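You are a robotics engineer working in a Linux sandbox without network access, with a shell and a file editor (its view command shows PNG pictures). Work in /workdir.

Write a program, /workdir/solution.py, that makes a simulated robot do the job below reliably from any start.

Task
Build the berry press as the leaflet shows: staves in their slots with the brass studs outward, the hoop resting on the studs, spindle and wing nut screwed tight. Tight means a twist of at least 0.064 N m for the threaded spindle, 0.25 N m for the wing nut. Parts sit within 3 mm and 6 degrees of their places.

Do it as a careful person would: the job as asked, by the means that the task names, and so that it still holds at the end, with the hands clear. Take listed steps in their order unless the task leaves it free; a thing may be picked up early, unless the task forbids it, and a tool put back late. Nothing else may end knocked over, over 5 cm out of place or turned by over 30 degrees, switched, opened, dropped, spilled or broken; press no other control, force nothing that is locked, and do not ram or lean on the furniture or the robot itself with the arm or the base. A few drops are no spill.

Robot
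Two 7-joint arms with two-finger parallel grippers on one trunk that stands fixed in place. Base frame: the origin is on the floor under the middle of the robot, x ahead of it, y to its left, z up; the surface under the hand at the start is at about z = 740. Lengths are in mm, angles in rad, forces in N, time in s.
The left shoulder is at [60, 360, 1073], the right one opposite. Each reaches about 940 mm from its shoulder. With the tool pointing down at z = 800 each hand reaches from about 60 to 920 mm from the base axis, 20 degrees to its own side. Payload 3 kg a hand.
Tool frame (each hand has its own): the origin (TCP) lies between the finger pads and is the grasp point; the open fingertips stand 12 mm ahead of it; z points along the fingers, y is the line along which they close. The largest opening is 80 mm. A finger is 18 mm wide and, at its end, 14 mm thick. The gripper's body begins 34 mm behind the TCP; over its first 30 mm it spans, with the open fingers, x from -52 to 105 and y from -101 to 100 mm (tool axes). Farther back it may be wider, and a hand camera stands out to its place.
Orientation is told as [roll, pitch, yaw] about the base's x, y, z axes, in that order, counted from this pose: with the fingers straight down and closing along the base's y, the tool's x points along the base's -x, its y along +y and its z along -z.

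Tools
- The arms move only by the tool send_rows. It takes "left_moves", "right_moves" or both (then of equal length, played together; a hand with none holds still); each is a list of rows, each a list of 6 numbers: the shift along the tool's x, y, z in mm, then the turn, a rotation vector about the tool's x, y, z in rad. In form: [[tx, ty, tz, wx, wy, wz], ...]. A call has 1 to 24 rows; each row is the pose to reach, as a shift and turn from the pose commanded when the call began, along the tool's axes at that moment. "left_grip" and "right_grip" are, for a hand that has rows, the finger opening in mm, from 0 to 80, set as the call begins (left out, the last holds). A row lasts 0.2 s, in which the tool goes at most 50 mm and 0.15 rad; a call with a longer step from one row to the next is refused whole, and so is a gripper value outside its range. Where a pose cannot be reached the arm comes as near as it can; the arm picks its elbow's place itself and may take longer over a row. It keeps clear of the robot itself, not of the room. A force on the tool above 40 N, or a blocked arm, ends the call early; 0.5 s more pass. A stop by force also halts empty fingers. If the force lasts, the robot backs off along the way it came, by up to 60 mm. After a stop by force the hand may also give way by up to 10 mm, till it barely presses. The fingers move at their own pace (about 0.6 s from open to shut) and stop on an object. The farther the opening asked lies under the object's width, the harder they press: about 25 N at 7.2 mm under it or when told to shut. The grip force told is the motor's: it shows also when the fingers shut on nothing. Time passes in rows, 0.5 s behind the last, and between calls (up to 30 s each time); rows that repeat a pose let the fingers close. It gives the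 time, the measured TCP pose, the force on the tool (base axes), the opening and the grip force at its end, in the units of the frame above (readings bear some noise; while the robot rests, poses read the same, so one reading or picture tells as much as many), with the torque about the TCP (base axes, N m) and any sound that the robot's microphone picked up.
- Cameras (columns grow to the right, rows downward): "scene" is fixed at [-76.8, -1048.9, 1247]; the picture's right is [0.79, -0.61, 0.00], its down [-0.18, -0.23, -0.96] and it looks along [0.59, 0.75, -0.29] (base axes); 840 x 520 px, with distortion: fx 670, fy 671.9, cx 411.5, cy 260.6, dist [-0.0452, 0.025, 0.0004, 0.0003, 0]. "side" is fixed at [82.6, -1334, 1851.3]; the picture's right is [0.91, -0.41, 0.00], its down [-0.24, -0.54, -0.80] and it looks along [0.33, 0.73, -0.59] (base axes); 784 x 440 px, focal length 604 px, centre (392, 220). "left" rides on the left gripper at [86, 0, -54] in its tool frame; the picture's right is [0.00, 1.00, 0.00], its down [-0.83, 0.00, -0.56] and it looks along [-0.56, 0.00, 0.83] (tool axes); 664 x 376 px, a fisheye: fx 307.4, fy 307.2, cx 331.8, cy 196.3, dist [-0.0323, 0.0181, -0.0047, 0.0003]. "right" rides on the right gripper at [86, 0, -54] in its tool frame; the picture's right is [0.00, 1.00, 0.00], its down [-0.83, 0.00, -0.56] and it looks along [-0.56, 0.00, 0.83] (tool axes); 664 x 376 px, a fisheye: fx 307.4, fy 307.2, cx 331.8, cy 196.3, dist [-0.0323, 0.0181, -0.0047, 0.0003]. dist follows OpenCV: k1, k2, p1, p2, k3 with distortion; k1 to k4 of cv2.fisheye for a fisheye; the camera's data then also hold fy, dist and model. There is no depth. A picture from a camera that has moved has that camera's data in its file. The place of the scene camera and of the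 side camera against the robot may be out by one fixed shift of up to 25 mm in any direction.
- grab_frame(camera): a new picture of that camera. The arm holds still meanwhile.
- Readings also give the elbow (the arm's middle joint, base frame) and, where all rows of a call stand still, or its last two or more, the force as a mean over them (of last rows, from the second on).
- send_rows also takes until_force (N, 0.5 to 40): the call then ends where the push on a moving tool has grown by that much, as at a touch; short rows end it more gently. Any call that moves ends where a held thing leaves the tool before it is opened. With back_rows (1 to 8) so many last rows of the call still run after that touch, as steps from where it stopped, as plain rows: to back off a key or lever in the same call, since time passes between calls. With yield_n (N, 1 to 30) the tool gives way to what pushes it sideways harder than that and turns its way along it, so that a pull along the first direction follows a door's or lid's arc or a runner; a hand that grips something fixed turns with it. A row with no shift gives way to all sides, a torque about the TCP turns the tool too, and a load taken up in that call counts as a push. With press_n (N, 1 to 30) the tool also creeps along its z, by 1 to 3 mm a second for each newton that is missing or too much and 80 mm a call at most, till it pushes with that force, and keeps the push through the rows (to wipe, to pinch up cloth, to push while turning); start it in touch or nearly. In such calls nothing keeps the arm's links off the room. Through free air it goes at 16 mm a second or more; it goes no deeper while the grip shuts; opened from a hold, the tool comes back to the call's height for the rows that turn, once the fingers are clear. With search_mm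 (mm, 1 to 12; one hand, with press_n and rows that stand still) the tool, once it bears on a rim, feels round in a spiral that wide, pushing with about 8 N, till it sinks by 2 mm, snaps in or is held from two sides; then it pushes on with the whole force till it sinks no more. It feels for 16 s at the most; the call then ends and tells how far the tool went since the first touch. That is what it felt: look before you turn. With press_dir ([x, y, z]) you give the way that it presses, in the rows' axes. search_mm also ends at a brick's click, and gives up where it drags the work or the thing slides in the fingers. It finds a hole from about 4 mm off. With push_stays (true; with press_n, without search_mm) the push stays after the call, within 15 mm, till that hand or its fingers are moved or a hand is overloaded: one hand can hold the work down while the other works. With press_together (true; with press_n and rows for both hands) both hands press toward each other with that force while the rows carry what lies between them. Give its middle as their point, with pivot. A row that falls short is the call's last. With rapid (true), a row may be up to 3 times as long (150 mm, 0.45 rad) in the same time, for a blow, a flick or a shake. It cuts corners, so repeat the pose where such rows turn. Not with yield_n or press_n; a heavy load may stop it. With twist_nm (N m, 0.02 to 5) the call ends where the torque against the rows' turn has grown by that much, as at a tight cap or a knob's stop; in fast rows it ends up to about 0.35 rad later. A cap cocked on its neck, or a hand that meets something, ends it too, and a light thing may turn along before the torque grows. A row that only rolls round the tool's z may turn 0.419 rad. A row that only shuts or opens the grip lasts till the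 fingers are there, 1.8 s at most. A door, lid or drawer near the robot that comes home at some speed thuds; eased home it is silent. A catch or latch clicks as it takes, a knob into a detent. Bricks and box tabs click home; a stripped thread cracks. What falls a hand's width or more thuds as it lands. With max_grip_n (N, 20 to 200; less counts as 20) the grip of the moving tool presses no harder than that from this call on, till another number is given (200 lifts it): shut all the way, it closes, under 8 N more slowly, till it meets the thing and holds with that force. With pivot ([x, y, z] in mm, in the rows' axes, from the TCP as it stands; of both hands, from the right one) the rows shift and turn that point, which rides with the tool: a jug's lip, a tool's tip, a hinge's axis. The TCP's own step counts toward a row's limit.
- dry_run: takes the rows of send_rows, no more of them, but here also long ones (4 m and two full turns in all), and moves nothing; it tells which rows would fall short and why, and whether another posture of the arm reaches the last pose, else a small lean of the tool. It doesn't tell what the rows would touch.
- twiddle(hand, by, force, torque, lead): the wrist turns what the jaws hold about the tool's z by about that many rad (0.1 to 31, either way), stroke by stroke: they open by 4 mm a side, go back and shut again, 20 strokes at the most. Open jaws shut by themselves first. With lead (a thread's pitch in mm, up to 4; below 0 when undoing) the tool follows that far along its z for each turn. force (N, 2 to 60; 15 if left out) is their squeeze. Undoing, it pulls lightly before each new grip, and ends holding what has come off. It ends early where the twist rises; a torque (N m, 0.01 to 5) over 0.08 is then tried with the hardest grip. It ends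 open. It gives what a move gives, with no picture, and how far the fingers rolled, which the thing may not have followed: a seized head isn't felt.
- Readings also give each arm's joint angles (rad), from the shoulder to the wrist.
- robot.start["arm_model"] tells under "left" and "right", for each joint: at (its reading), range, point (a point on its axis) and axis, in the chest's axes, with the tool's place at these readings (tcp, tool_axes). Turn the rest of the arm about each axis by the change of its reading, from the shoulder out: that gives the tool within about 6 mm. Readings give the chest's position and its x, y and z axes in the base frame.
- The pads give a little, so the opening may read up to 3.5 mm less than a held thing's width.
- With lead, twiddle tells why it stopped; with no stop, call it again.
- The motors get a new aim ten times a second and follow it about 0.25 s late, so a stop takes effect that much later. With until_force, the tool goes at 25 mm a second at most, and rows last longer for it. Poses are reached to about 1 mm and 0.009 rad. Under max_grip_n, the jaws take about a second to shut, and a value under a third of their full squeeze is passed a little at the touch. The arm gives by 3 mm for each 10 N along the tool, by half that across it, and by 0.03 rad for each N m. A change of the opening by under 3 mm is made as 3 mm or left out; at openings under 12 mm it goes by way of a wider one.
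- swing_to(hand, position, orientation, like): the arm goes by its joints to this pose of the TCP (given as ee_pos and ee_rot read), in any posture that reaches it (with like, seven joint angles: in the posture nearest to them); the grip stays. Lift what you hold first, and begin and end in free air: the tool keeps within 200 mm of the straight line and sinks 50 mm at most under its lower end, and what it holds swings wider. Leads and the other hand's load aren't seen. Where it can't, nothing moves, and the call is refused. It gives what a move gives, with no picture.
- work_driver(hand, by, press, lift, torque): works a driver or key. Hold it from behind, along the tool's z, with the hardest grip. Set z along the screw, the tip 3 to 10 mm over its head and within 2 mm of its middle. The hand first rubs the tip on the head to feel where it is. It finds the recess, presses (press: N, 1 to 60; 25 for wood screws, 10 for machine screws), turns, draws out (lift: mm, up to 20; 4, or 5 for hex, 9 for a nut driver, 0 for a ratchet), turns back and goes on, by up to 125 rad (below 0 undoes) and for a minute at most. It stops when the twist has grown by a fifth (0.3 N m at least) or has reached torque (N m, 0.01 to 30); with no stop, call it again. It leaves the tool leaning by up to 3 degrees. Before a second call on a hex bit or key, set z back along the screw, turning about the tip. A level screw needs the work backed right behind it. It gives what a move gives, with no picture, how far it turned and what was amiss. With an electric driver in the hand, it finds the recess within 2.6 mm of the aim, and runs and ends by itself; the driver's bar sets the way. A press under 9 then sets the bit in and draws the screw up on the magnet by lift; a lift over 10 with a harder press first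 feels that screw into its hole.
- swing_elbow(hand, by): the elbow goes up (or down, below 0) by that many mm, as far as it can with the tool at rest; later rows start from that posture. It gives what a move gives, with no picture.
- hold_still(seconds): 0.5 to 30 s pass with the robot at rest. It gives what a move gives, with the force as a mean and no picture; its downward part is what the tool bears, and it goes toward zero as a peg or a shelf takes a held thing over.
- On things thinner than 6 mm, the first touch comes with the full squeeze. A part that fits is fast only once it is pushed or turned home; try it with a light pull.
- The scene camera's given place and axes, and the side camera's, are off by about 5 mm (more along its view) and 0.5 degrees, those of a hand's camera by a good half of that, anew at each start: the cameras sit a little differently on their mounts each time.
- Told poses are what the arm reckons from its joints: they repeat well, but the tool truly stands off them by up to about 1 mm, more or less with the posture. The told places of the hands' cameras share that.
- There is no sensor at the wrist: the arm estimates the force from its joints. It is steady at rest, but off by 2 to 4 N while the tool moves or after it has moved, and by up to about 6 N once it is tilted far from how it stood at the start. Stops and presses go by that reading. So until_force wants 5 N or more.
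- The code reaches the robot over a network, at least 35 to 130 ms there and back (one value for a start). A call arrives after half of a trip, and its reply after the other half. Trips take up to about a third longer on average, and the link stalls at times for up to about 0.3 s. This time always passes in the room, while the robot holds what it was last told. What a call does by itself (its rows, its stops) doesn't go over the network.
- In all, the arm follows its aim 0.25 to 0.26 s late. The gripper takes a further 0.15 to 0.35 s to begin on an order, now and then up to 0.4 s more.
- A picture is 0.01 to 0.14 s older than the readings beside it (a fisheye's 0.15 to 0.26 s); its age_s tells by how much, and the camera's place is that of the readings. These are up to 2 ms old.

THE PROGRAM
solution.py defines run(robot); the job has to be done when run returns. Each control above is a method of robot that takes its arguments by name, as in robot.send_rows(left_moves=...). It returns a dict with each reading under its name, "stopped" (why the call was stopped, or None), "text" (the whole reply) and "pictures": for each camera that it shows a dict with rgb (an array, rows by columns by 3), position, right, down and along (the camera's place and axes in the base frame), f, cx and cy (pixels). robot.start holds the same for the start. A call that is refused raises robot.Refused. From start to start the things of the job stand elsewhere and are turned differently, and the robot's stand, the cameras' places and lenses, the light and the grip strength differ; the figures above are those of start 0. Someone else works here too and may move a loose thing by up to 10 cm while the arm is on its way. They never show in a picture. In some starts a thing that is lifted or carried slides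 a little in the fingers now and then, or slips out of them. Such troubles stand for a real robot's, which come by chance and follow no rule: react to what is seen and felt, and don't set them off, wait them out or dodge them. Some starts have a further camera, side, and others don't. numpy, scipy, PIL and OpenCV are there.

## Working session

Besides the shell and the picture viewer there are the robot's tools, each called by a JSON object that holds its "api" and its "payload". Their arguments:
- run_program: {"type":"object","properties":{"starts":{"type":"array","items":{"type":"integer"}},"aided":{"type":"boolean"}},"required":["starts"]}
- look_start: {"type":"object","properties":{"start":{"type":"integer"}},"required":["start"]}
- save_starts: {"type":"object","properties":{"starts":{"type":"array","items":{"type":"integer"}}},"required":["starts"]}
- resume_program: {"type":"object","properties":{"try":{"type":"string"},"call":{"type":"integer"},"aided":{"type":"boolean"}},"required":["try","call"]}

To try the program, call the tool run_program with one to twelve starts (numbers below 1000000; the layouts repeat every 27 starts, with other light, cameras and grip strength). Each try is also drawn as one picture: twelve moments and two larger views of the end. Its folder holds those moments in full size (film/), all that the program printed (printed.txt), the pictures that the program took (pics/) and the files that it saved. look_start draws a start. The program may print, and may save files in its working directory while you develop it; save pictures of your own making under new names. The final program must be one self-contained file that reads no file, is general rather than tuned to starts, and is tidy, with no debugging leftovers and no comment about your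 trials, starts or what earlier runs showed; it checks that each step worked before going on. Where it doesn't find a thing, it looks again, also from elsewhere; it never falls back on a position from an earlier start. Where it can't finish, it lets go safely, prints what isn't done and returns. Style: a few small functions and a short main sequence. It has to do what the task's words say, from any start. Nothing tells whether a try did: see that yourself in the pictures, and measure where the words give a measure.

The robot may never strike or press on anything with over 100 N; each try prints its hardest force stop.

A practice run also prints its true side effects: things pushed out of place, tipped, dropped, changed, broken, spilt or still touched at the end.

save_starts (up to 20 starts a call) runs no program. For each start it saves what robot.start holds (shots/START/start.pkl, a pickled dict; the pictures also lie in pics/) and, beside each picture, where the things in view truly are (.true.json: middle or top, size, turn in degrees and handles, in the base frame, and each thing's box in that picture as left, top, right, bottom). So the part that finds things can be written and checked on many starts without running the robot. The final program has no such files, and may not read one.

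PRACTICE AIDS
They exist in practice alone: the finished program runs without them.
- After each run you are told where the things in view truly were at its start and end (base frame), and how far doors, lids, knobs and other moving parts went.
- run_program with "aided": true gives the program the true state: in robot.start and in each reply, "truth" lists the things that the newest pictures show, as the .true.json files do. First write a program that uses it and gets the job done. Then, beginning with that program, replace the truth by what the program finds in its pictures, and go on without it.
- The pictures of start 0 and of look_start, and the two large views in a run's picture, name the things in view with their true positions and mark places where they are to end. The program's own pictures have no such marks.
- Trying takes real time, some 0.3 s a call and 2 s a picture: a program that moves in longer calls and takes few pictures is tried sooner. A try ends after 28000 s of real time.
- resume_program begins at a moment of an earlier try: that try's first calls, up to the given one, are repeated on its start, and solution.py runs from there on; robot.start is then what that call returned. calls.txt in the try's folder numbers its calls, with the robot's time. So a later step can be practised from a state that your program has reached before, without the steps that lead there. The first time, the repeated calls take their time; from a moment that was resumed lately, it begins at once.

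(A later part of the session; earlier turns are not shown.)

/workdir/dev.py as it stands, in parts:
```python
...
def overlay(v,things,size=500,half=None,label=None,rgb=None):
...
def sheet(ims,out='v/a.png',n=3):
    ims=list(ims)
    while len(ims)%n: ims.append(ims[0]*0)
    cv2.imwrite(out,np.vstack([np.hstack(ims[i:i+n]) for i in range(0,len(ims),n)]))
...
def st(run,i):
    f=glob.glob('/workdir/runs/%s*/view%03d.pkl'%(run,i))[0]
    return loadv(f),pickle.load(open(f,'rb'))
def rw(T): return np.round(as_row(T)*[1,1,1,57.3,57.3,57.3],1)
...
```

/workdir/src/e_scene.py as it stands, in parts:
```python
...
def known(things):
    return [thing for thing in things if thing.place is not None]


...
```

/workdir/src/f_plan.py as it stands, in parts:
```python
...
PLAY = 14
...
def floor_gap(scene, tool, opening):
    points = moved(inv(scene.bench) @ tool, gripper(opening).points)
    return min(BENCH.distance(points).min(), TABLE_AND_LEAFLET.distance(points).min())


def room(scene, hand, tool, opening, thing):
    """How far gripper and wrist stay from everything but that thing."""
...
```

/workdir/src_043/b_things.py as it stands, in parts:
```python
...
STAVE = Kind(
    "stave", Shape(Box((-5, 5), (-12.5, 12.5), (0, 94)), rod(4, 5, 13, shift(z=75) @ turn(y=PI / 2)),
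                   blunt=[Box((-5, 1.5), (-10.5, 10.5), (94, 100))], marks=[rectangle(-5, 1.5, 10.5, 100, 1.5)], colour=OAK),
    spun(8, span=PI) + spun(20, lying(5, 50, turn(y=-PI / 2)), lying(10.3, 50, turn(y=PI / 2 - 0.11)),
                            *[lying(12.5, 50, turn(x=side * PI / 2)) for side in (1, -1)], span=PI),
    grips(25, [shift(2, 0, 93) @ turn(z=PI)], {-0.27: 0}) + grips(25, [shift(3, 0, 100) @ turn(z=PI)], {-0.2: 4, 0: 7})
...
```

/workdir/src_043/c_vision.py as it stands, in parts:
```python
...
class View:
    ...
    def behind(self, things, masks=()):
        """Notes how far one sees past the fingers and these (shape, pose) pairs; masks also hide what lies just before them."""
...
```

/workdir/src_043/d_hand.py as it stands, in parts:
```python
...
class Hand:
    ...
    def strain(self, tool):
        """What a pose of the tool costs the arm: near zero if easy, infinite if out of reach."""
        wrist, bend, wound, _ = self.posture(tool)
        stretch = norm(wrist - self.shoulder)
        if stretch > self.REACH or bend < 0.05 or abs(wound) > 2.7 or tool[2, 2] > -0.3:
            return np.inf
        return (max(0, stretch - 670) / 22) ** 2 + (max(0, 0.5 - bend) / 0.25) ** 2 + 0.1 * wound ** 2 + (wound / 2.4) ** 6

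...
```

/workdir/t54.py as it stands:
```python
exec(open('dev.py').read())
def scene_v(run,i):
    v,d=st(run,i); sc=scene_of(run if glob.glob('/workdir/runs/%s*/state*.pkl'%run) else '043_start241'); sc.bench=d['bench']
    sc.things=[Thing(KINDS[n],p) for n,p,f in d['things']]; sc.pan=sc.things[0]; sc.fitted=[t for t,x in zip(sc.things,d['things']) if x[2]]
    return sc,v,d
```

{"api": "run_program", "payload": {"starts": [250,251,252,253,254,255,256,257,258,259,260,261]}}

```text
start 250: the program ran to its end; ended at 1282 s after 694 calls; force stops 0; side effects: none; picture: runs/044_start250/film.png
truly, at the start (base frame, mm): berry press pan middle [833.0, -36.0, 767.0], turned -92.0 degrees; oak stave middle [629.0, 321.0, 800.0], turned -90.0 degrees; oak stave middle [629.0, 269.0, 800.0], turned -90.0 degrees; oak stave middle [629.0, 217.0, 800.0], turned -90.0 degrees; oak stave middle [628.0, 165.0, 800.0], turned -90.0 degrees; oak stave middle [628.0, 113.0, 800.0], turned -90.0 degrees; oak stave middle [689.0, 320.0, 800.0], turned -90.0 degrees; oak stave middle [689.0, 268.0, 800.0], turned -90.0 degrees; oak stave middle [689.0, 216.0, 800.0], turned -90.0 degrees; oak stave middle [688.0, 164.0, 800.0], turned -90.0 degrees; oak stave middle [688.0, 112.0, 800.0], turned -90.0 degrees; steel hoop middle [815.0, 215.0, 758.0], turned -90.0 degrees; strainer disc middle [919.0, -242.0, 758.0], turned 92.0 degrees; return spring middle [674.0, -492.0, 751.0], turned -177.0 degrees; pressure plate middle [689.0, -202.0, 765.0], turned 84.0 degrees; dark spacer middle [838.0, -474.0, 753.0], turned -117.0 degrees
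truly, at the end (base frame, mm): berry press pan middle [623.0, -16.0, 767.0], turned -92.0 degrees; oak stave middle [604.0, -60.0, 824.0], turned -38.0 degrees; oak stave middle [691.0, -2.0, 824.0], turned 106.0 degrees; oak stave middle [669.0, -63.0, 824.0], turned 33.0 degrees; oak stave middle [690.0, -36.0, 824.0], turned 70.0 degrees; oak stave middle [636.0, -72.0, 824.0], turned -2.0 degrees; oak stave middle [672.0, 26.0, 824.0], turned 142.0 degrees; oak stave middle [608.0, 28.0, 824.0], turned -146.0 degrees; oak stave middle [640.0, 38.0, 824.0], turned 178.0 degrees; oak stave middle [587.0, 2.0, 824.0], turned -110.0 degrees; oak stave middle [585.0, -32.0, 824.0], turned -74.0 degrees; steel hoop middle [638.0, -16.0, 860.0], turned -93.0 degrees; strainer disc middle [639.0, -17.0, 785.0], turned 44.0 degrees; return spring middle [639.0, -18.0, 824.0], turned 20.0 degrees; pressure plate middle [639.0, -18.0, 867.0], turned 169.0 degrees; dark spacer middle [639.0, -18.0, 906.0], turned -5.0 degrees

start 251: the program ran to its end; ended at 1221 s after 677 calls; force stops 0; side effects: none; picture: runs/044_start251/film.png
truly, at the start (base frame, mm): berry press pan middle [809.0, -155.0, 767.0], turned -88.0 degrees; oak stave middle [654.0, 227.0, 800.0], turned -93.0 degrees; oak stave middle [651.0, 175.0, 800.0], turned -93.0 degrees; oak stave middle [648.0, 123.0, 800.0], turned -93.0 degrees; oak stave middle [645.0, 71.0, 800.0], turned -93.0 degrees; oak stave middle [643.0, 19.0, 800.0], turned -93.0 degrees; oak stave middle [714.0, 224.0, 800.0], turned -93.0 degrees; oak stave middle [711.0, 172.0, 800.0], turned -93.0 degrees; oak stave middle [708.0, 120.0, 800.0], turned -93.0 degrees; oak stave middle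 [705.0, 68.0, 800.0], turned -93.0 degrees; oak stave middle [703.0, 16.0, 800.0], turned -93.0 degrees; steel hoop middle [834.0, 113.0, 758.0], turned -93.0 degrees; strainer disc middle [897.0, -312.0, 761.0], turned 2.0 degrees; return spring middle [633.0, -403.0, 778.0], turned -46.0 degrees; pressure plate middle [725.0, -329.0, 765.0], turned -93.0 degrees; dark spacer middle [839.0, -436.0, 758.0], turned -93.0 degrees
truly, at the end (base frame, mm): berry press pan middle [631.0, -115.0, 767.0], turned -95.0 degrees; oak stave middle [618.0, -69.0, 824.0], turned -149.0 degrees; oak stave middle [700.0, -104.0, 824.0], turned 103.0 degrees; oak stave middle [675.0, -164.0, 824.0], turned 31.0 degrees; oak stave middle [610.0, -158.0, 824.0], turned -41.0 degrees; oak stave middle [697.0, -138.0, 824.0], turned 67.0 degrees; oak stave middle [683.0, -75.0, 824.0], turned 139.0 degrees; oak stave middle [652.0, -61.0, 824.0], turned 175.0 degrees; oak stave middle [596.0, -94.0, 824.0], turned -113.0 degrees; oak stave middle [641.0, -171.0, 824.0], turned -5.0 degrees; oak stave middle [593.0, -128.0, 824.0], turned -77.0 degrees; steel hoop middle [646.0, -115.0, 860.0], turned -95.0 degrees; strainer disc middle [647.0, -117.0, 785.0], turned -25.0 degrees; return spring middle [647.0, -116.0, 824.0], turned -49.0 degrees; pressure plate middle [647.0, -116.0, 867.0], turned -28.0 degrees; dark spacer middle [647.0, -116.0, 890.0], turned -64.0 degrees

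start 252: the program ran to its end; ended at 1716 s after 1059 calls; force stops 23, the hardest at 44 N; side effects: none; picture: runs/044_start252/film.png
truly, at the start (base frame, mm): berry press pan middle [812.0, -47.0, 767.0], turned -93.0 degrees; oak stave middle [614.0, 314.0, 800.0], turned -90.0 degrees; oak stave middle [614.0, 262.0, 800.0], turned -90.0 degrees; oak stave middle [614.0, 210.0, 800.0], turned -90.0 degrees; oak stave middle [615.0, 158.0, 800.0], turned -90.0 degrees; oak stave middle [615.0, 106.0, 800.0], turned -90.0 degrees; oak stave middle [674.0, 314.0, 800.0], turned -90.0 degrees; oak stave middle [674.0, 262.0, 800.0], turned -90.0 degrees; oak stave middle [674.0, 210.0, 800.0], turned -90.0 degrees; oak stave middle [675.0, 158.0, 800.0], turned -90.0 degrees; oak stave middle [675.0, 106.0, 800.0], turned -90.0 degrees; steel hoop middle [800.0, 211.0, 758.0], turned -90.0 degrees; strainer disc middle [824.0, -210.0, 761.0], turned 102.0 degrees; return spring middle [740.0, -459.0, 778.0], turned -123.0 degrees; pressure plate middle [604.0, -214.0, 765.0], turned 179.0 degrees; dark spacer middle [839.0, -337.0, 758.0], turned -90.0 degrees
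truly, at the end (base frame, mm): berry press pan middle [613.0, -25.0, 767.0], turned -91.0 degrees; oak stave middle [614.0, 314.0, 800.0], turned -90.0 degrees; oak stave middle [687.0, -137.0, 790.0], turned 61.0 degrees; oak stave middle [604.0, -130.0, 790.0], turned -179.0 degrees; oak stave middle [680.0, -43.0, 824.0], turned 71.0 degrees; oak stave middle [627.0, -80.0, 824.0], turned -1.0 degrees; oak stave middle [662.0, 19.0, 824.0], turned 143.0 degrees; oak stave middle [588.0, 28.0, 802.0], turned 158.0 degrees; oak stave middle [723.0, 84.0, 762.0], turned -64.0 degrees; oak stave middle [681.0, -211.0, 800.0], turned -149.0 degrees; oak stave middle [576.0, -41.0, 824.0], turned -73.0 degrees; steel hoop middle [800.0, 211.0, 758.0], turned -90.0 degrees; strainer disc middle [629.0, -25.0, 785.0], turned 100.0 degrees; return spring middle [629.0, -25.0, 824.0], turned -143.0 degrees; pressure plate middle [604.0, -214.0, 765.0], turned 179.0 degrees; dark spacer middle [839.0, -337.0, 758.0], turned -90.0 degrees
Not finished: the stave does not stay in its place. Still to fit: 6 x stave, 1 x hoop, 1 x pressure plate, 2 x spacer, 1 x washer, 1 x wing nut

start 253: the program ran to its end; ended at 1227 s after 653 calls; force stops 0; side effects: none; picture: runs/044_start253/film.png
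truly, at the start (base frame, mm): berry press pan middle [818.0, -47.0, 767.0], turned -89.0 degrees; oak stave middle [664.0, 340.0, 800.0], turned -93.0 degrees; oak stave middle [661.0, 288.0, 800.0], turned -93.0 degrees; oak stave middle [658.0, 236.0, 800.0], turned -93.0 degrees; oak stave middle [655.0, 184.0, 800.0], turned -93.0 degrees; oak stave middle [653.0, 132.0, 800.0], turned -93.0 degrees; oak stave middle [724.0, 337.0, 800.0], turned -93.0 degrees; oak stave middle [721.0, 285.0, 800.0], turned -93.0 degrees; oak stave middle [718.0, 233.0, 800.0], turned -93.0 degrees; oak stave middle [715.0, 181.0, 800.0], turned -93.0 degrees; oak stave middle [712.0, 129.0, 800.0], turned -93.0 degrees; steel hoop middle [844.0, 226.0, 758.0], turned -93.0 degrees; strainer disc middle [855.0, -220.0, 761.0], turned -93.0 degrees; return spring middle [635.0, -324.0, 778.0], turned -108.0 degrees; pressure plate middle [735.0, -216.0, 765.0], turned -93.0 degrees; dark spacer middle [849.0, -323.0, 758.0], turned -93.0 degrees
truly, at the end (base frame, mm): berry press pan middle [640.0, -2.0, 767.0], turned -96.0 degrees; oak stave middle [692.0, 37.0, 824.0], turned 138.0 degrees; oak stave middle [619.0, -45.0, 824.0], turned -42.0 degrees; oak stave middle [683.0, -51.0, 824.0], turned 32.0 degrees; oak stave middle [706.0, -26.0, 824.0], turned 66.0 degrees; oak stave middle [650.0, -58.0, 824.0], turned -6.0 degrees; oak stave middle [602.0, -15.0, 824.0], turned -78.0 degrees; oak stave middle [628.0, 44.0, 824.0], turned -149.0 degrees; oak stave middle [710.0, 8.0, 824.0], turned 102.0 degrees; oak stave middle [661.0, 51.0, 824.0], turned 174.0 degrees; oak stave middle [605.0, 19.0, 824.0], turned -114.0 degrees; steel hoop middle [656.0, -3.0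, 860.0], turned -96.0 degrees; strainer disc middle [656.0, -4.0, 785.0], turned -97.0 degrees; return spring middle [655.0, -4.0, 824.0], turned -119.0 degrees; pressure plate middle [656.0, -3.0, 867.0], turned -34.0 degrees; dark spacer middle [656.0, -4.0, 906.0], turned -39.0 degrees

start 254: the program ran to its end; ended at 1240 s after 645 calls; force stops 0; side effects: none; picture: runs/044_start254/film.png
truly, at the start (base frame, mm): berry press pan middle [832.0, -51.0, 767.0], turned -100.0 degrees; oak stave middle [622.0, 316.0, 800.0], turned -91.0 degrees; oak stave middle [621.0, 264.0, 800.0], turned -91.0 degrees; oak stave middle [621.0, 212.0, 800.0], turned -91.0 degrees; oak stave middle [620.0, 160.0, 800.0], turned -91.0 degrees; oak stave middle [619.0, 108.0, 800.0], turned -91.0 degrees; oak stave middle [682.0, 315.0, 800.0], turned -91.0 degrees; oak stave middle [681.0, 263.0, 800.0], turned -91.0 degrees; oak stave middle [681.0, 211.0, 800.0], turned -91.0 degrees; oak stave middle [680.0, 159.0, 800.0], turned -91.0 degrees; oak stave middle [679.0, 107.0, 800.0], turned -91.0 degrees; steel hoop middle [807.0, 209.0, 758.0], turned -91.0 degrees; strainer disc middle [881.0, -219.0, 761.0], turned -90.0 degrees; return spring middle [679.0, -500.0, 751.0], turned 0.0 degrees; pressure plate middle [653.0, -195.0, 765.0], turned -89.0 degrees; dark spacer middle [834.0, -340.0, 758.0], turned -91.0 degrees
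truly, at the end (base frame, mm): berry press pan middle [614.0, -20.0, 767.0], turned -102.0 degrees; oak stave middle [684.0, -17.0, 824.0], turned 96.0 degrees; oak stave middle [640.0, 31.0, 824.0], turned 168.0 degrees; oak stave middle [582.0, 4.0, 824.0], turned -120.0 degrees; oak stave middle [589.0, -60.0, 824.0], turned -48.0 degrees; oak stave middle [677.0, -50.0, 824.0], turned 60.0 degrees; oak stave middle [575.0, -29.0, 824.0], turned -84.0 degrees; oak stave middle [670.0, 14.0, 824.0], turned 132.0 degrees; oak stave middle [607.0, 27.0, 824.0], turned -156.0 degrees; oak stave middle [652.0, -73.0, 824.0], turned 24.0 degrees; oak stave middle [619.0, -77.0, 824.0], turned -11.0 degrees; steel hoop middle [630.0, -21.0, 860.0], turned -102.0 degrees; strainer disc middle [630.0, -23.0, 785.0], turned -102.0 degrees; return spring middle [629.0, -23.0, 824.0], turned -173.0 degrees; pressure plate middle [629.0, -23.0, 867.0], turned -81.0 degrees; dark spacer middle [629.0, -23.0, 906.0], turned -48.0 degrees

start 255: the program ran to its end; ended at 1191 s after 640 calls; force stops 0; side effects: none; picture: runs/044_start255/film.png
truly, at the start (base frame, mm): berry press pan middle [795.0, 39.0, 767.0], turned -85.0 degrees; oak stave middle [614.0, 419.0, 800.0], turned -90.0 degrees; oak stave middle [614.0, 367.0, 800.0], turned -90.0 degrees; oak stave middle [614.0, 315.0, 800.0], turned -90.0 degrees; oak stave middle [614.0, 263.0, 800.0], turned -90.0 degrees; oak stave middle [614.0, 211.0, 800.0], turned -90.0 degrees; oak stave middle [674.0, 419.0, 800.0], turned -90.0 degrees; oak stave middle [674.0, 367.0, 800.0], turned -90.0 degrees; oak stave middle [674.0, 315.0, 800.0], turned -90.0 degrees; oak stave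 middle [674.0, 263.0, 800.0], turned -90.0 degrees; oak stave middle [674.0, 211.0, 800.0], turned -90.0 degrees; steel hoop middle [800.0, 315.0, 758.0], turned -90.0 degrees; strainer disc middle [835.0, -130.0, 761.0], turned -90.0 degrees; return spring middle [750.0, -315.0, 778.0], turned -90.0 degrees; pressure plate middle [715.0, -132.0, 765.0], turned -90.0 degrees; dark spacer middle [798.0, -376.0, 753.0], turned 103.0 degrees
truly, at the end (base frame, mm): berry press pan middle [610.0, 48.0, 767.0], turned -84.0 degrees; oak stave middle [598.0, 2.0, 824.0], turned -29.0 degrees; oak stave middle [662.0, 9.0, 824.0], turned 42.0 degrees; oak stave middle [676.0, 73.0, 824.0], turned 114.0 degrees; oak stave middle [631.0, -5.0, 824.0], turned 6.0 degrees; oak stave middle [575.0, 27.0, 824.0], turned -66.0 degrees; oak stave middle [679.0, 39.0, 824.0], turned 77.0 degrees; oak stave middle [653.0, 97.0, 824.0], turned 150.0 degrees; oak stave middle [589.0, 90.0, 824.0], turned -138.0 degrees; oak stave middle [619.0, 104.0, 824.0], turned -174.0 degrees; oak stave middle [572.0, 61.0, 824.0], turned -102.0 degrees; steel hoop middle [625.0, 51.0, 860.0], turned -83.0 degrees; strainer disc middle [626.0, 50.0, 785.0], turned -85.0 degrees; return spring middle [625.0, 49.0, 824.0], turned -75.0 degrees; pressure plate middle [625.0, 49.0, 867.0], turned -17.0 degrees; dark spacer middle [626.0, 49.0, 906.0], turned 142.0 degrees

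start 256: the program ran to its end; ended at 1220 s after 670 calls; force stops 0; side effects: none; picture: runs/044_start256/film.png
truly, at the start (base frame, mm): berry press pan middle [826.0, 32.0, 767.0], turned -92.0 degrees; oak stave middle [614.0, 419.0, 800.0], turned -90.0 degrees; oak stave middle [614.0, 367.0, 800.0], turned -90.0 degrees; oak stave middle [614.0, 315.0, 800.0], turned -90.0 degrees; oak stave middle [614.0, 263.0, 800.0], turned -90.0 degrees; oak stave middle [614.0, 211.0, 800.0], turned -90.0 degrees; oak stave middle [674.0, 419.0, 800.0], turned -90.0 degrees; oak stave middle [674.0, 367.0, 800.0], turned -90.0 degrees; oak stave middle [674.0, 315.0, 800.0], turned -90.0 degrees; oak stave middle [674.0, 263.0, 800.0], turned -90.0 degrees; oak stave middle [674.0, 211.0, 800.0], turned -90.0 degrees; steel hoop middle [800.0, 315.0, 758.0], turned -90.0 degrees; strainer disc middle [835.0, -130.0, 761.0], turned -90.0 degrees; return spring middle [606.0, -245.0, 778.0], turned 105.0 degrees; pressure plate middle [715.0, -132.0, 765.0], turned -90.0 degrees; dark spacer middle [790.0, -375.0, 753.0], turned -125.0 degrees
truly, at the end (base frame, mm): berry press pan middle [611.0, 51.0, 767.0], turned -91.0 degrees; oak stave middle [660.0, 94.0, 824.0], turned 143.0 degrees; oak stave middle [593.0, 6.0, 824.0], turned -37.0 degrees; oak stave middle [658.0, 5.0, 824.0], turned 34.0 degrees; oak stave middle [680.0, 67.0, 824.0], turned 107.0 degrees; oak stave middle [625.0, -4.0, 824.0], turned -1.0 degrees; oak stave middle [574.0, 35.0, 824.0], turned -73.0 degrees; oak stave middle [679.0, 32.0, 824.0], turned 71.0 degrees; oak stave middle [628.0, 105.0, 824.0], turned 179.0 degrees; oak stave middle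 [575.0, 69.0, 824.0], turned -109.0 degrees; oak stave middle [595.0, 96.0, 824.0], turned -145.0 degrees; steel hoop middle [626.0, 52.0, 860.0], turned -91.0 degrees; strainer disc middle [627.0, 51.0, 785.0], turned -88.0 degrees; return spring middle [627.0, 49.0, 824.0], turned 88.0 degrees; pressure plate middle [627.0, 50.0, 867.0], turned -25.0 degrees; dark spacer middle [627.0, 50.0, 906.0], turned -109.0 degrees

start 257: the program ran to its end; ended at 1364 s after 579 calls; force stops 0; side effects: bp stave6 on the floor; picture: runs/044_start257/film.png
truly, at the start (base frame, mm): berry press pan middle [806.0, -35.0, 767.0], turned -89.0 degrees; oak stave middle [615.0, 312.0, 800.0], turned -90.0 degrees; oak stave middle [615.0, 260.0, 800.0], turned -90.0 degrees; oak stave middle [615.0, 208.0, 800.0], turned -90.0 degrees; oak stave middle [615.0, 156.0, 800.0], turned -90.0 degrees; oak stave middle [615.0, 104.0, 800.0], turned -90.0 degrees; oak stave middle [675.0, 312.0, 800.0], turned -90.0 degrees; oak stave middle [675.0, 260.0, 800.0], turned -90.0 degrees; oak stave middle [675.0, 208.0, 800.0], turned -90.0 degrees; oak stave middle [675.0, 156.0, 800.0], turned -90.0 degrees; oak stave middle [675.0, 104.0, 800.0], turned -90.0 degrees; steel hoop middle [801.0, 208.0, 758.0], turned -90.0 degrees; strainer disc middle [832.0, -199.0, 761.0], turned 176.0 degrees; return spring middle [776.0, -442.0, 778.0], turned 121.0 degrees; pressure plate middle [715.0, -239.0, 765.0], turned -90.0 degrees; dark spacer middle [835.0, -340.0, 758.0], turned -90.0 degrees
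truly, at the end (base frame, mm): berry press pan middle [611.0, -26.0, 767.0], turned -90.0 degrees; oak stave middle [679.0, -8.0, 824.0], turned 108.0 degrees; oak stave middle [626.0, 30.0, 824.0], turned -180.0 degrees; oak stave middle [659.0, -70.0, 824.0], turned 37.0 degrees; oak stave middle [679.0, -42.0, 824.0], turned 72.0 degrees; oak stave middle [627.0, -80.0, 824.0], turned 0.0 degrees; oak stave middle [658.0, 20.0, 824.0], turned 144.0 degrees; oak stave middle [453.0, -53.0, 6.0], turned 36.0 degrees; oak stave middle [594.0, 19.0, 824.0], turned -144.0 degrees; oak stave middle [594.0, -70.0, 824.0], turned -36.0 degrees; oak stave middle [574.0, -43.0, 824.0], turned -72.0 degrees; steel hoop middle [801.0, 208.0, 758.0], turned -90.0 degrees; strainer disc middle [626.0, -25.0, 785.0], turned 103.0 degrees; return spring middle [627.0, -26.0, 824.0], turned 137.0 degrees; pressure plate middle [715.0, -239.0, 765.0], turned -90.0 degrees; dark spacer middle [835.0, -340.0, 758.0], turned -90.0 degrees
Not finished: the stave is nowhere to be seen. Still to fit: 1 x stave, 1 x hoop, 1 x pressure plate, 2 x spacer, 1 x washer, 1 x wing nut

start 258: the program ran to its end; ended at 1283 s after 696 calls; force stops 0; side effects: none; picture: runs/044_start258/film.png
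truly, at the start (base frame, mm): berry press pan middle [817.0, -39.0, 767.0], turned -93.0 degrees; oak stave middle [614.0, 319.0, 800.0], turned -90.0 degrees; oak stave middle [614.0, 267.0, 800.0], turned -90.0 degrees; oak stave middle [614.0, 215.0, 800.0], turned -90.0 degrees; oak stave middle [614.0, 163.0, 800.0], turned -90.0 degrees; oak stave middle [614.0, 111.0, 800.0], turned -90.0 degrees; oak stave middle [674.0, 319.0, 800.0], turned -90.0 degrees; oak stave middle [674.0, 267.0, 800.0], turned -90.0 degrees; oak stave middle [674.0, 215.0, 800.0], turned -90.0 degrees; oak stave middle [674.0, 163.0, 800.0], turned -90.0 degrees; oak stave middle [674.0, 111.0, 800.0], turned -90.0 degrees; steel hoop middle [800.0, 215.0, 758.0], turned -90.0 degrees; strainer disc middle [898.0, -204.0, 759.0], turned 156.0 degrees; return spring middle [591.0, -365.0, 778.0], turned 37.0 degrees; pressure plate middle [715.0, -232.0, 765.0], turned -90.0 degrees; dark spacer middle [823.0, -474.0, 753.0], turned -99.0 degrees
truly, at the end (base frame, mm): berry press pan middle [610.0, -16.0, 767.0], turned -93.0 degrees; oak stave middle [628.0, 38.0, 824.0], turned 177.0 degrees; oak stave middle [574.0, 3.0, 824.0], turned -111.0 degrees; oak stave middle [590.0, -60.0, 824.0], turned -39.0 degrees; oak stave middle [677.0, -37.0, 824.0], turned 69.0 degrees; oak stave middle [623.0, -72.0, 824.0], turned -3.0 degrees; oak stave middle [660.0, 26.0, 824.0], turned 141.0 degrees; oak stave middle [595.0, 29.0, 824.0], turned -147.0 degrees; oak stave middle [678.0, -3.0, 824.0], turned 105.0 degrees; oak stave middle [656.0, -63.0, 824.0], turned 33.0 degrees; oak stave middle [572.0, -32.0, 824.0], turned -75.0 degrees; steel hoop middle [625.0, -16.0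, 860.0], turned -93.0 degrees; strainer disc middle [626.0, -17.0, 785.0], turned 108.0 degrees; return spring middle [625.0, -16.0, 824.0], turned 40.0 degrees; pressure plate middle [625.0, -18.0, 867.0], turned -27.0 degrees; dark spacer middle [626.0, -17.0, 906.0], turned -118.0 degrees

start 259: the program ran to its end; ended at 1391 s after 769 calls; force stops 0; side effects: none; picture: runs/044_start259/film.png
truly, at the start (base frame, mm): berry press pan middle [798.0, -4.0, 767.0], turned -97.0 degrees; oak stave middle [614.0, 369.0, 800.0], turned -90.0 degrees; oak stave middle [614.0, 317.0, 800.0], turned -90.0 degrees; oak stave middle [614.0, 265.0, 800.0], turned -90.0 degrees; oak stave middle [614.0, 213.0, 800.0], turned -90.0 degrees; oak stave middle [614.0, 161.0, 800.0], turned -90.0 degrees; oak stave middle [674.0, 369.0, 800.0], turned -90.0 degrees; oak stave middle [674.0, 317.0, 800.0], turned -90.0 degrees; oak stave middle [674.0, 265.0, 800.0], turned -90.0 degrees; oak stave middle [674.0, 213.0, 800.0], turned -90.0 degrees; oak stave middle [674.0, 161.0, 800.0], turned -90.0 degrees; steel hoop middle [800.0, 265.0, 758.0], turned -90.0 degrees; strainer disc middle [835.0, -180.0, 761.0], turned -90.0 degrees; return spring middle [938.0, -301.0, 751.0], turned -90.0 degrees; pressure plate middle [715.0, -182.0, 765.0], turned -90.0 degrees; dark spacer middle [835.0, -283.0, 758.0], turned -90.0 degrees
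truly, at the end (base frame, mm): berry press pan middle [612.0, 33.0, 767.0], turned -98.0 degrees; oak stave middle [682.0, 40.0, 824.0], turned 100.0 degrees; oak stave middle [635.0, 85.0, 824.0], turned 172.0 degrees; oak stave middle [578.0, 55.0, 824.0], turned -116.0 degrees; oak stave middle [677.0, 6.0, 824.0], turned 64.0 degrees; oak stave middle [620.0, -24.0, 824.0], turned -8.0 degrees; oak stave middle [573.0, 21.0, 824.0], turned -81.0 degrees; oak stave middle [666.0, 70.0, 824.0], turned 136.0 degrees; oak stave middle [602.0, 79.0, 824.0], turned -152.0 degrees; oak stave middle [653.0, -18.0, 824.0], turned 28.0 degrees; oak stave middle [589.0, -9.0, 824.0], turned -44.0 degrees; steel hoop middle [627.0, 32.0, 860.0], turned -98.0 degrees; strainer disc middle [628.0, 31.0, 785.0], turned -108.0 degrees; return spring middle [626.0, 30.0, 824.0], turned -166.0 degrees; pressure plate middle [627.0, 30.0, 867.0], turned -32.0 degrees; dark spacer middle [627.0, 30.0, 906.0], turned -41.0 degrees

start 260: the program ran to its end; ended at 1366 s after 738 calls; force stops 0; side effects: none; picture: runs/044_start260/film.png
truly, at the start (base frame, mm): berry press pan middle [825.0, -47.0, 767.0], turned -91.0 degrees; oak stave middle [646.0, 333.0, 800.0], turned -92.0 degrees; oak stave middle [645.0, 281.0, 800.0], turned -92.0 degrees; oak stave middle [643.0, 229.0, 800.0], turned -92.0 degrees; oak stave middle [641.0, 178.0, 800.0], turned -92.0 degrees; oak stave middle [640.0, 126.0, 800.0], turned -92.0 degrees; oak stave middle [706.0, 332.0, 800.0], turned -92.0 degrees; oak stave middle [705.0, 280.0, 800.0], turned -92.0 degrees; oak stave middle [703.0, 228.0, 800.0], turned -92.0 degrees; oak stave middle [701.0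, 176.0, 800.0], turned -92.0 degrees; oak stave middle [700.0, 124.0, 800.0], turned -92.0 degrees; steel hoop middle [829.0, 224.0, 758.0], turned -92.0 degrees; strainer disc middle [850.0, -222.0, 761.0], turned -92.0 degrees; return spring middle [567.0, -254.0, 751.0], turned 91.0 degrees; pressure plate middle [730.0, -220.0, 765.0], turned -92.0 degrees; dark spacer middle [847.0, -325.0, 758.0], turned -92.0 degrees
truly, at the end (base frame, mm): berry press pan middle [631.0, -4.0, 767.0], turned -97.0 degrees; oak stave middle [701.0, 4.0, 824.0], turned 101.0 degrees; oak stave middle [673.0, -54.0, 824.0], turned 29.0 degrees; oak stave middle [655.0, 49.0, 824.0], turned 173.0 degrees; oak stave middle [640.0, -60.0, 824.0], turned -7.0 degrees; oak stave middle [593.0, -16.0, 824.0], turned -79.0 degrees; oak stave middle [685.0, 34.0, 824.0], turned 137.0 degrees; oak stave middle [597.0, 17.0, 824.0], turned -116.0 degrees; oak stave middle [621.0, 42.0, 824.0], turned -152.0 degrees; oak stave middle [609.0, -46.0, 824.0], turned -43.0 degrees; oak stave middle [697.0, -29.0, 824.0], turned 64.0 degrees; steel hoop middle [646.0, -6.0, 860.0], turned -98.0 degrees; strainer disc middle [647.0, -7.0, 785.0], turned -98.0 degrees; return spring middle [648.0, -5.0, 824.0], turned -98.0 degrees; pressure plate middle [648.0, -7.0, 867.0], turned -30.0 degrees; dark spacer middle [648.0, -6.0, 906.0], turned -32.0 degrees

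start 261: the program ran to its end; ended at 1174 s after 632 calls; force stops 0; side effects: none; picture: runs/044_start261/film.png
truly, at the start (base frame, mm): berry press pan middle [796.0, 43.0, 767.0], turned -94.0 degrees; oak stave middle [616.0, 418.0, 800.0], turned -91.0 degrees; oak stave middle [615.0, 366.0, 800.0], turned -91.0 degrees; oak stave middle [614.0, 314.0, 800.0], turned -91.0 degrees; oak stave middle [613.0, 262.0, 800.0], turned -91.0 degrees; oak stave middle [611.0, 210.0, 800.0], turned -91.0 degrees; oak stave middle [676.0, 416.0, 800.0], turned -91.0 degrees; oak stave middle [675.0, 364.0, 800.0], turned -91.0 degrees; oak stave middle [674.0, 312.0, 800.0], turned -91.0 degrees; oak stave middle [673.0, 260.0, 800.0], turned -91.0 degrees; oak stave middle [671.0, 208.0, 800.0], turned -91.0 degrees; steel hoop middle [800.0, 309.0, 758.0], turned -91.0 degrees; strainer disc middle [824.0, -137.0, 761.0], turned -91.0 degrees; return spring middle [733.0, -399.0, 751.0], turned 176.0 degrees; pressure plate middle [590.0, -87.0, 765.0], turned -24.0 degrees; dark spacer middle [821.0, -240.0, 758.0], turned -91.0 degrees
truly, at the end (base frame, mm): berry press pan middle [605.0, 64.0, 767.0], turned -96.0 degrees; oak stave middle [584.0, 22.0, 824.0], turned -42.0 degrees; oak stave middle [648.0, 15.0, 824.0], turned 30.0 degrees; oak stave middle [674.0, 75.0, 824.0], turned 102.0 degrees; oak stave middle [626.0, 118.0, 824.0], turned 174.0 degrees; oak stave middle [615.0, 8.0, 824.0], turned -6.0 degrees; oak stave middle [567.0, 51.0, 824.0], turned -78.0 degrees; oak stave middle [671.0, 40.0, 824.0], turned 66.0 degrees; oak stave middle [657.0, 104.0, 824.0], turned 138.0 degrees; oak stave middle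 [593.0, 110.0, 824.0], turned -150.0 degrees; oak stave middle [570.0, 84.0, 824.0], turned -114.0 degrees; steel hoop middle [621.0, 63.0, 860.0], turned -96.0 degrees; strainer disc middle [621.0, 63.0, 785.0], turned -96.0 degrees; return spring middle [620.0, 62.0, 824.0], turned -74.0 degrees; pressure plate middle [620.0, 63.0, 867.0], turned 16.0 degrees; dark spacer middle [621.0, 63.0, 906.0], turned -62.0 degrees
```

```bash
cd /workdir && N=14 python3 sm.py 044_start | cut -c1-140
```

```text
## 044_start250 layout 7 parts 19 []
   spac 539 follow v96 spacer False 0.07/0.08 [ 754.8 -338.6 749 ]
   spac 551 CONFIRM v97 spacer True 0.76 0.82 [ 708 -295 758] axis [0 0 1]
## 044_start251 layout 8 parts 19 []
## 044_start252 layout 9 parts 8 ['Not finished: the stave does not stay in its place. Still to']
    34 CONFIRM v7 spring True 0.48 0.62 [ 740 -458 778] axis [0 0 1]
    55 CONFIRM v12 hoop True 0.64 0.49 [800 210 757] axis [0 0 1]
   stav 290 ! send l the held thing left the tool [602.6, 30.8, 1038.1] [-1.7, 0.8, -2.4] 0.0 {'heard': 'thud'} 
   stav 297 INSPECT v57 False 0.77/0.26
   stav 310 CONFIRM v58 stave True 0.47 0.67 [595 36 791] axis [ 0.38 0.93 -0.01]
   stav 315 STOPOVERS 0 None cpu 0
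   stav 328 CONFIRM v62 stave True 0.44 0.69 [595 37 792] axis [0.36 0.93 0.03]
   stav 328 STOPOVERS 0 None cpu 0
   stav 342 CONFIRM v65 stave True 0.47 0.71 [595 37 792] axis [0.37 0.93 0 ]
   stav 342 STOPOVERS 0 None cpu 0
   stav 356 CONFIRM v68 stave True 0.44 0.71 [593 32 801] axis [-0.37 -0.93 0.01]
   stav 409 ! send l F passed its limit at 42 N (the readings are
   stav 478 lowered False height 33.3
## 044_start253 layout 10 parts 19 []
## 044_start254 layout 11 parts 19 []
   stra 108 follow v22 strainer disc False 0.13/0.11 [ 880.5 -220.8 749 ]
   stra 121 CONFIRM v23 strainer disc True 0.74 0.85 [ 832 -250 760] axis [-0 -0 1]
## 044_start255 layout 12 parts 19 []
    35 CONFIRM v7 spring True 0.56 0.78 [ 749 -315 780] axis [0 0 1]
   stav 206 SET DOWN [ 719.7 130.2
## 044_start256 layout 13 parts 19 []
   spin 83 ! send r the held thing left the tool [627.6, 51.7, 974.0] [0.8, 0.1, -1.1] 0.0 
   stav 156 ! send l the held thing left the tool [675.7, 419.1, 1036.8] [1.7, -1.1, -0.6] 0.0 {'heard': 'thud'} 
   stav 169 CONFIRM v29 stave True 0.62 0.76 [674 435 801] axis [-0.01 0.4 0.92]
## 044_start257 layout 14 parts 13 ['Not finished: the stave is nowhere to be seen. Still to fit:']
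    34 CONFIRM v7 spring True 0.53 0.73 [ 774 -443 779] axis [0 0 1]
   stav 289 ! send l the held thing left the tool [605.9, 48.6, 1038.2] [-0.7, -0.9, 0.1] 0.0 {'heard': 'thud'} 
   stav 303 CONFIRM v55 stave False 0.41 0.37 [546 128 749] axis [ 0.06 0.95 -0.32]
## 044_start258 layout 15 parts 19 []
    34 CONFIRM v7 wing nut True 0.47 0.69 [ 594 -197 762] axis [0 0 1]
    46 CONFIRM v10 spring True 0.51 0.68 [ 591 -365 779] axis [0 0 1]
   stra 141 follow v29 strainer disc False 0.41/0.40 [ 884.1 -208.1 753.1]
   stra 154 CONFIRM v30 strainer disc True 0.66 0.70 [ 899 -203 760] axis [ 0.21 -0 0.98]
   hoop 483 follow v93 hoop False 0.19/0.25 [800.4 215.3 749.2]
   hoop 495 CONFIRM v94 hoop False 0.62 0.37 [769 156 755] axis [0 0 1]
## 044_start259 layout 16 parts 19 []
    38 CONFIRM v8 spring True 0.47 0.65 [ 939 -302 750] axis [1 0.01 0 ]
   spin 91 ! send r the held thing left the tool [846.4, -359.1, 1018.2] [1.0, -0.9, -1.3] 0.0 
   spin 104 CONFIRM v21 spindle True 0.40 0.44 [ 854 -355 832] axis [-0.21 0.01 0.98]
   stra 153 ! send r the held thing left the tool [829.1, -174.2, 964.9] [1.5, -1.9, -3.1] 0.0 {'heard': 'thud'} 
   stra 166 CONFIRM v31 strainer disc True 0.73 0.87 [ 832 -179 761] axis [-0 -0 1]
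   spri 202 STOPOVERS 0 None cpu 0
   spri 215 CONFIRM v40 spring True 0.50 0.63 [ 936 -301 751] axis [ 1 -0.02 0 ]
   spri 220 STOPOVERS 0 None cpu 0
   spri 220 PUSH ways 11 [[-0.0, -60.0, 0.0], [-15.0, 26.0, 0.0]] cpu 1
   spri 238 CONFIRM v44 spring True 0.46 0.74 [ 938 -310 750] axis [ 1 0.01 -0 ]
   spri 238 PUSHED True [ 938 -310 750]
   spri 243 STOPOVERS 0 None cpu 0
   spri 243 PUSH ways 8 [[-15.0, 26.0, 0.0], [-0.0, -90.0, 0.0]] cpu 1
## 044_start260 layout 17 parts 19 []
    34 CONFIRM v7 spring True 0.46 0.52 [ 567 -254 749] axis [1 0 0]
   stav 286 ! send l the held thing left the tool [706.2, 279.6, 1038.4] [-0.1, 0.3, -0.5] 0.0 {'heard': 'thud'} 
   stav 299 CONFIRM v54 stave True 0.33 0.73 [688 280 777] axis [ 0.74 -0.03 -0.68]
   stav 303 follow v57 stave False 0.32 [649.4 280.8 749 ]
   stav 315 CONFIRM v58 stave True 0.44 0.72 [635 282 799] axis [-0.22 0.01 0.98]
   stav 475 ! send l [671.2, 421.8, 757.0] [-0.3, 0.4, -0.8] 39.0 {'left hand out of reach, approached as far as the a
   stav 475 SET DOWN [ 679.5 426.1
   stav 500 CONFIRM v92 stave True 0.69 0.77 [644 408 746] axis [0.86 0.49 0.12]
   stav 516 SET DOWN [634.3 404.3 739
## 044_start261 layout 18 parts 19 []
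    35 CONFIRM v7 spring True 0.36 0.48 [ 732 -400 750] axis [0.06 1 0 ]
```

```bash
cd /workdir && grep -n "=== stave" runs/044_start252/log.txt | cut -c1-60; awk '/=== stave/{n++} n>=4' runs/044_start252/log.txt | sed -E 's/ +/ /g' | cut -c1-230 | head -60
```

```text
55:[178 428s] === stave (cpu 75 wall 713)
66:[205 468s] === stave (cpu 79 wall 786)
77:[229 505s] === stave (cpu 82 wall 843)
88:[255 547s] === stave (cpu 86 wall 914)
99:[281 591s] === stave (cpu 90 wall 991)
[255 547s] === stave (cpu 86 wall 914)
[255 547s] plan stave left cost 2.4 at [678. 314. 750.] lean 0.27>0.27 wound 1.0>-0.9
[260 558s] follow v50 stave True 0.75 [676.7 313.9 750.7] tilt 0 d [1.5 0. 1. 0. 0. 0.2]
[263 562s] took, opening 24.1 off [ 0.4 0. -0.1 0. -0.2 0. ]
[267 569s] hold v51 0.63/0.56/0.64 d [-0.4 -0.5 -0.2] [ 0.5 -0.4 -0.2]
[271 579s] hold v52 0.59/0.58/0.51 d [-0.9 -0.1 0.1] [ 0. -0.6 -0. ]
[271 579s] lowest 0.0 of 18.2
[273 582s] steer miss [-0.14 0.11 -0.67] rot [-0.2 -0.2 0.2]
[277 587s] hold v53 0.61/0.52/0.64 d [0.3 0.2 0. ] [-0.1 0.5 0.1]
[277 587s] lowered True height 1.0
[281 591s] INSPECT v54 True 0.88/0.81
[281 591s] === stave (cpu 90 wall 991)
[281 591s] plan stave left cost 2.6 at [679. 262. 750.] lean 0.27>0.27 wound 1.1>0.3
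[285 599s] follow v55 stave True 0.77 [677.2 261.7 750.9] tilt 0 d [ 1.4 0.2 1.3 0. 0. -0.4]
[288 603s] took, opening 24.1 off [-0.1 0. -0.2 0. 0.2 0. ]
[290 607s] ! send l the held thing left the tool [602.6, 30.8, 1038.1] [-1.7, 0.8, -2.4] 0.0 {'heard': 'thud'} 
[290 607s] lowered True height 171.7
[291 608s] LOST
[297 615s] INSPECT v57 False 0.77/0.26
[310 633s] CONFIRM v58 stave True 0.47 0.67 [595. 36. 791.] axis [ 0.38 0.93 -0.01] from [601. 33. 790.]
[315 671s] follow v61 stave True 0.69 [617.9 208.7 749.7] tilt 0 d [ 1.1 0.8 0.1 0. 0. -1.3]
[315 671s] follow v61 stave True 0.67 [617.3 261.4 750.2] tilt 0 d [ 1.4 0.1 0.6 0. 0. -1.9]
[315 671s] follow v61 stave True 0.73 [617.2 313.4 749.9] tilt 0 d [1. 0.1 0.3 0. 0. 1.9]
[315 671s] follow v61 stave True 0.71 [678.2 157. 750. ] tilt 0 d [ 1.2 0.9 0.4 0. 0. -0.2]
[315 671s] follow v61 stave True 0.78 [678. 209.1 749.8] tilt 0 d [ 1. 0.8 0.2 0. 0. -2. ]
[315 671s] plan stave NONE
[315 671s] STOPOVERS 0 None cpu 0
[315 671s] plan stave NONE
[328 689s] CONFIRM v62 stave True 0.44 0.69 [595. 37. 792.] axis [0.36 0.93 0.03] from [595. 36. 791.]
[328 689s] plan stave NONE
[328 689s] STOPOVERS 0 None cpu 0
[328 689s] plan stave NONE
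[342 713s] CONFIRM v65 stave True 0.47 0.71 [595. 37. 792.] axis [0.37 0.93 0. ] from [595. 37. 792.]
[342 713s] plan stave NONE
[342 713s] STOPOVERS 0 None cpu 0
[342 713s] plan stave NONE
[356 736s] OTHER WAY ROUND v68 0.72>0.71
[356 736s] CONFIRM v68 stave True 0.44 0.71 [593. 32. 801.] axis [-0.37 -0.93 0.01] from [595. 37. 792.]
[356 736s] plan stave left cost 2.2 at [618. 209. 750.] lean 0.27>0.27 wound 1.3>0.3
[361 748s] follow v71 stave True 0.69 [617.2 209.5 750.8] tilt 0 d [ 0.8 -0.8 1.1 0. 0. 0.9]
[364 752s] took, opening 24.1 off [-0.1 0. -0.3 0. -0.2 -0. ]
[368 758s] hold v72 0.60/0.49/0.61 d [-1.1 -0.5 0.4] [ 0.5 -0.9 -0.1]
[370 766s] ! send l F touch [598.3, 20.5, 896.8] [-1.8, -2.0, -1.6] 24.1 
[372 767s] hold v73 0.57/0.52/0.59 d [ 0.2 -0. -0.2] [ 0.1 0.3 -0. ]
[372 767s] lowest 0.0 of 18.2
[378 776s] steer miss [-0.38 0.38 -7.87] rot [-0.4 -0.8 0.1]
[379 778s] ! send l F touch [597.7, 19.5, 891.8] [-1.7, 0.8, -1.0] 24.9 
[382 780s] hold v74 0.39/0.34/0.50 d [ 0.9 0. -1.1] [-0. 1. 0.]
[382 780s] lowest 0.0 of 18.2
[388 789s] steer miss [-0.88 0.58 -3.84] rot [-0.2 -0. 0.2]
[389 790s] ! send l F touch [597.6, 20.6, 892.0] [-3.1, 1.1, -0.3] 24.9 
[392 792s] hold v75 0.37/0.37/0.52 d [ 1.7 -0.3 -4.1] [ 0.2 2.5 -0. ]
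[392 792s] lowest 0.0 of 18.2
[398 801s] steer miss [-0.22 0.5 -7.52] rot [-0.5 -1. 0.2]
[399 803s] ! send l F touch [597.2, 21.4, 891.9] [-0.1, -0.2, 3.5] 24.9 
[402 804s] hold v76 0.51/0.45/0.50 d [-0.2 -0.3 0.1] [ 0.2 -0.1 -0. ]
[402 804s] lowest 0.0 of 18.2
[408 814s] steer miss [-0.35 -0.06 -7.21] rot [-0.5 -1.4 0.2]
[409 815s] ! send l F passed its limit at 42 N (the readings are from after the stop) [596.8, 23.2, 891.4] [-1.1, 0.3, 2.8] 24.9 
[412 817s] hold v77 0.43/0.34/0.53 d [-1.3 -0.5 0.1] [ 0.3 -0.7 -0.1]
```

```bash
cd /workdir && cat > t78.py <<'EOF'
from t54 import *
run='044_start252'; ims=[]
sc,v,d=scene_v(run,61); t=[t for t in known(sc.things) if t.kind is STAVE and t not in sc.fitted and t.place[2,2]<.5][0]
print(rw(t.place),np.round(t.place[:3,:3],2),rw(sc.pan.place),rw(sc.bench))
for i in (58,59,60):
    v,d=st(run,i); ims.append(overlay(v.behind([]),[(STAVE.shape,t.place)],size=520,half=130,label=str(i)))
sheet(ims)
for h in sc.hands:
    for g in STAVE.grips:
        tool=t.place@g.tool
        if tool[2,2]<-.3: print(h.side,g.width,g.cost,np.round(tool[:3,3]),np.round(tool[:3,2],2),'strain %.1f floor %.1f room %.1f'%(h.strain(tool),floor_gap(sc,tool,g.width+PLAY),room(sc,h,tool,g.width+PLAY,t)))
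EOF
python3 t78.py; awk '/=== stave/{n++} n>=5' runs/044_start257/log.txt | sed -E 's/ +/ /g' | cut -c1-170 | head -12
```

```text
[576.5 -10.1 796.  -52.8  79.3  53. ] [[-0.01 -0.93  0.38]
 [-0.01  0.38  0.93]
 [-1.    0.01 -0.01]] [628.2 -23.3 739.8   0.    0.  177.5] [742.  -54.6 739.6   0.    0.    0.4]
left 25 12 [610.  72. 803.] [-0.34 -0.84 -0.42] strain 0.4 floor 15.2 room -23.8
left 25 11 [610.  72. 803.] [-0.27 -0.65 -0.71] strain 0.5 floor 34.6 room -2.4
left 25 12 [610.  72. 803.] [-0.22 -0.51 -0.83] strain 0.6 floor 33.2 room -3.3
left 25 12 [581.   1. 804.] [ 0.33  0.83 -0.45] strain 0.0 floor 37.6 room -20.0
left 25 11 [581.   1. 804.] [ 0.25  0.64 -0.73] strain 0.0 floor 50.2 room -22.2
left 25 12 [581.   1. 804.] [ 0.19  0.49 -0.85] strain 0.0 floor 50.3 room -22.1
left 25 14 [595.  36. 802.] [-0.15 -0.34 -0.93] strain 1.0 floor 48.0 room -12.9
left 25 14 [595.  36. 802.] [-0.01 -0.01 -1.  ] strain 2.0 floor 47.7 room -12.7
left 25 14 [595.  36. 802.] [ 0.12  0.33 -0.94] strain 0.0 floor 48.9 room -18.7
left 25 14 [595.  36. 802.] [-0.01 -0.01 -1.  ] strain 0.0 floor 47.7 room -12.7
right 25 12 [610.  72. 803.] [-0.34 -0.84 -0.42] strain inf floor 15.2 room -23.8
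right 25 11 [610.  72. 803.] [-0.27 -0.65 -0.71] strain inf floor 34.6 room -2.4
right 25 12 [610.  72. 803.] [-0.22 -0.51 -0.83] strain inf floor 33.2 room -3.3
right 25 12 [581.   1. 804.] [ 0.33  0.83 -0.45] strain 0.4 floor 37.6 room -20.0
right 25 11 [581.   1. 804.] [ 0.25  0.64 -0.73] strain 1.6 floor 50.2 room -22.2
right 25 12 [581.   1. 804.] [ 0.19  0.49 -0.85] strain 2.2 floor 50.3 room -22.1
right 25 14 [595.  36. 802.] [-0.15 -0.34 -0.93] strain 0.0 floor 48.0 room -12.9
right 25 14 [595.  36. 802.] [-0.01 -0.01 -1.  ] strain 0.0 floor 47.7 room -12.7
right 25 14 [595.  36. 802.] [ 0.12  0.33 -0.94] strain inf floor 48.9 room -18.7
right 25 14 [595.  36. 802.] [-0.01 -0.01 -1.  ] strain 2.5 floor 47.7 room -12.7
[280 586s] === stave (cpu 82 wall 984)
[280 586s] plan stave left cost 2.6 at [679. 259. 749.] lean 0.27>0.27 wound 1.1>0.4
[284 594s] follow v54 stave True 0.80 [678.4 260.1 750.6] tilt 0 d [ 0.6 -1. 1.8 0. 0. 0.7]
[287 599s] took, opening 24.3 off [0.4 0. 0.6 0. 0.2 0. ]
[289 602s] ! send l the held thing left the tool [605.9, 48.6, 1038.2] [-0.7, -0.9, 0.1] 0.0 {'heard': 'thud'} 
[289 602s] lowered True height 170.9
[290 604s] ! send l [605.6, 48.2, 1038.3] [-1.6, -0.9, 0.0] 39.0 {'heard': 'thud'} 
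[290 604s] LOST
[303 620s] CONFIRM v55 stave False 0.41 0.37 [546. 128. 749.] axis [ 0.06 0.95 -0.32] from [604. 51. 789.]
[316 667s] OTHER WAY ROUND v58 0.48>0.52
[316 667s] CONFIRM v58 stave False 0.23 0.43 [581. 235. 820.] axis [ 0.15 0.67 -0.72] from [674. 260. 801.]
[320 700s] follow v61 stave True 0.72 [619.1 207.4 749. ] tilt 0 d [-0.3 -0. 0.2 0. 0. -0.6]
```

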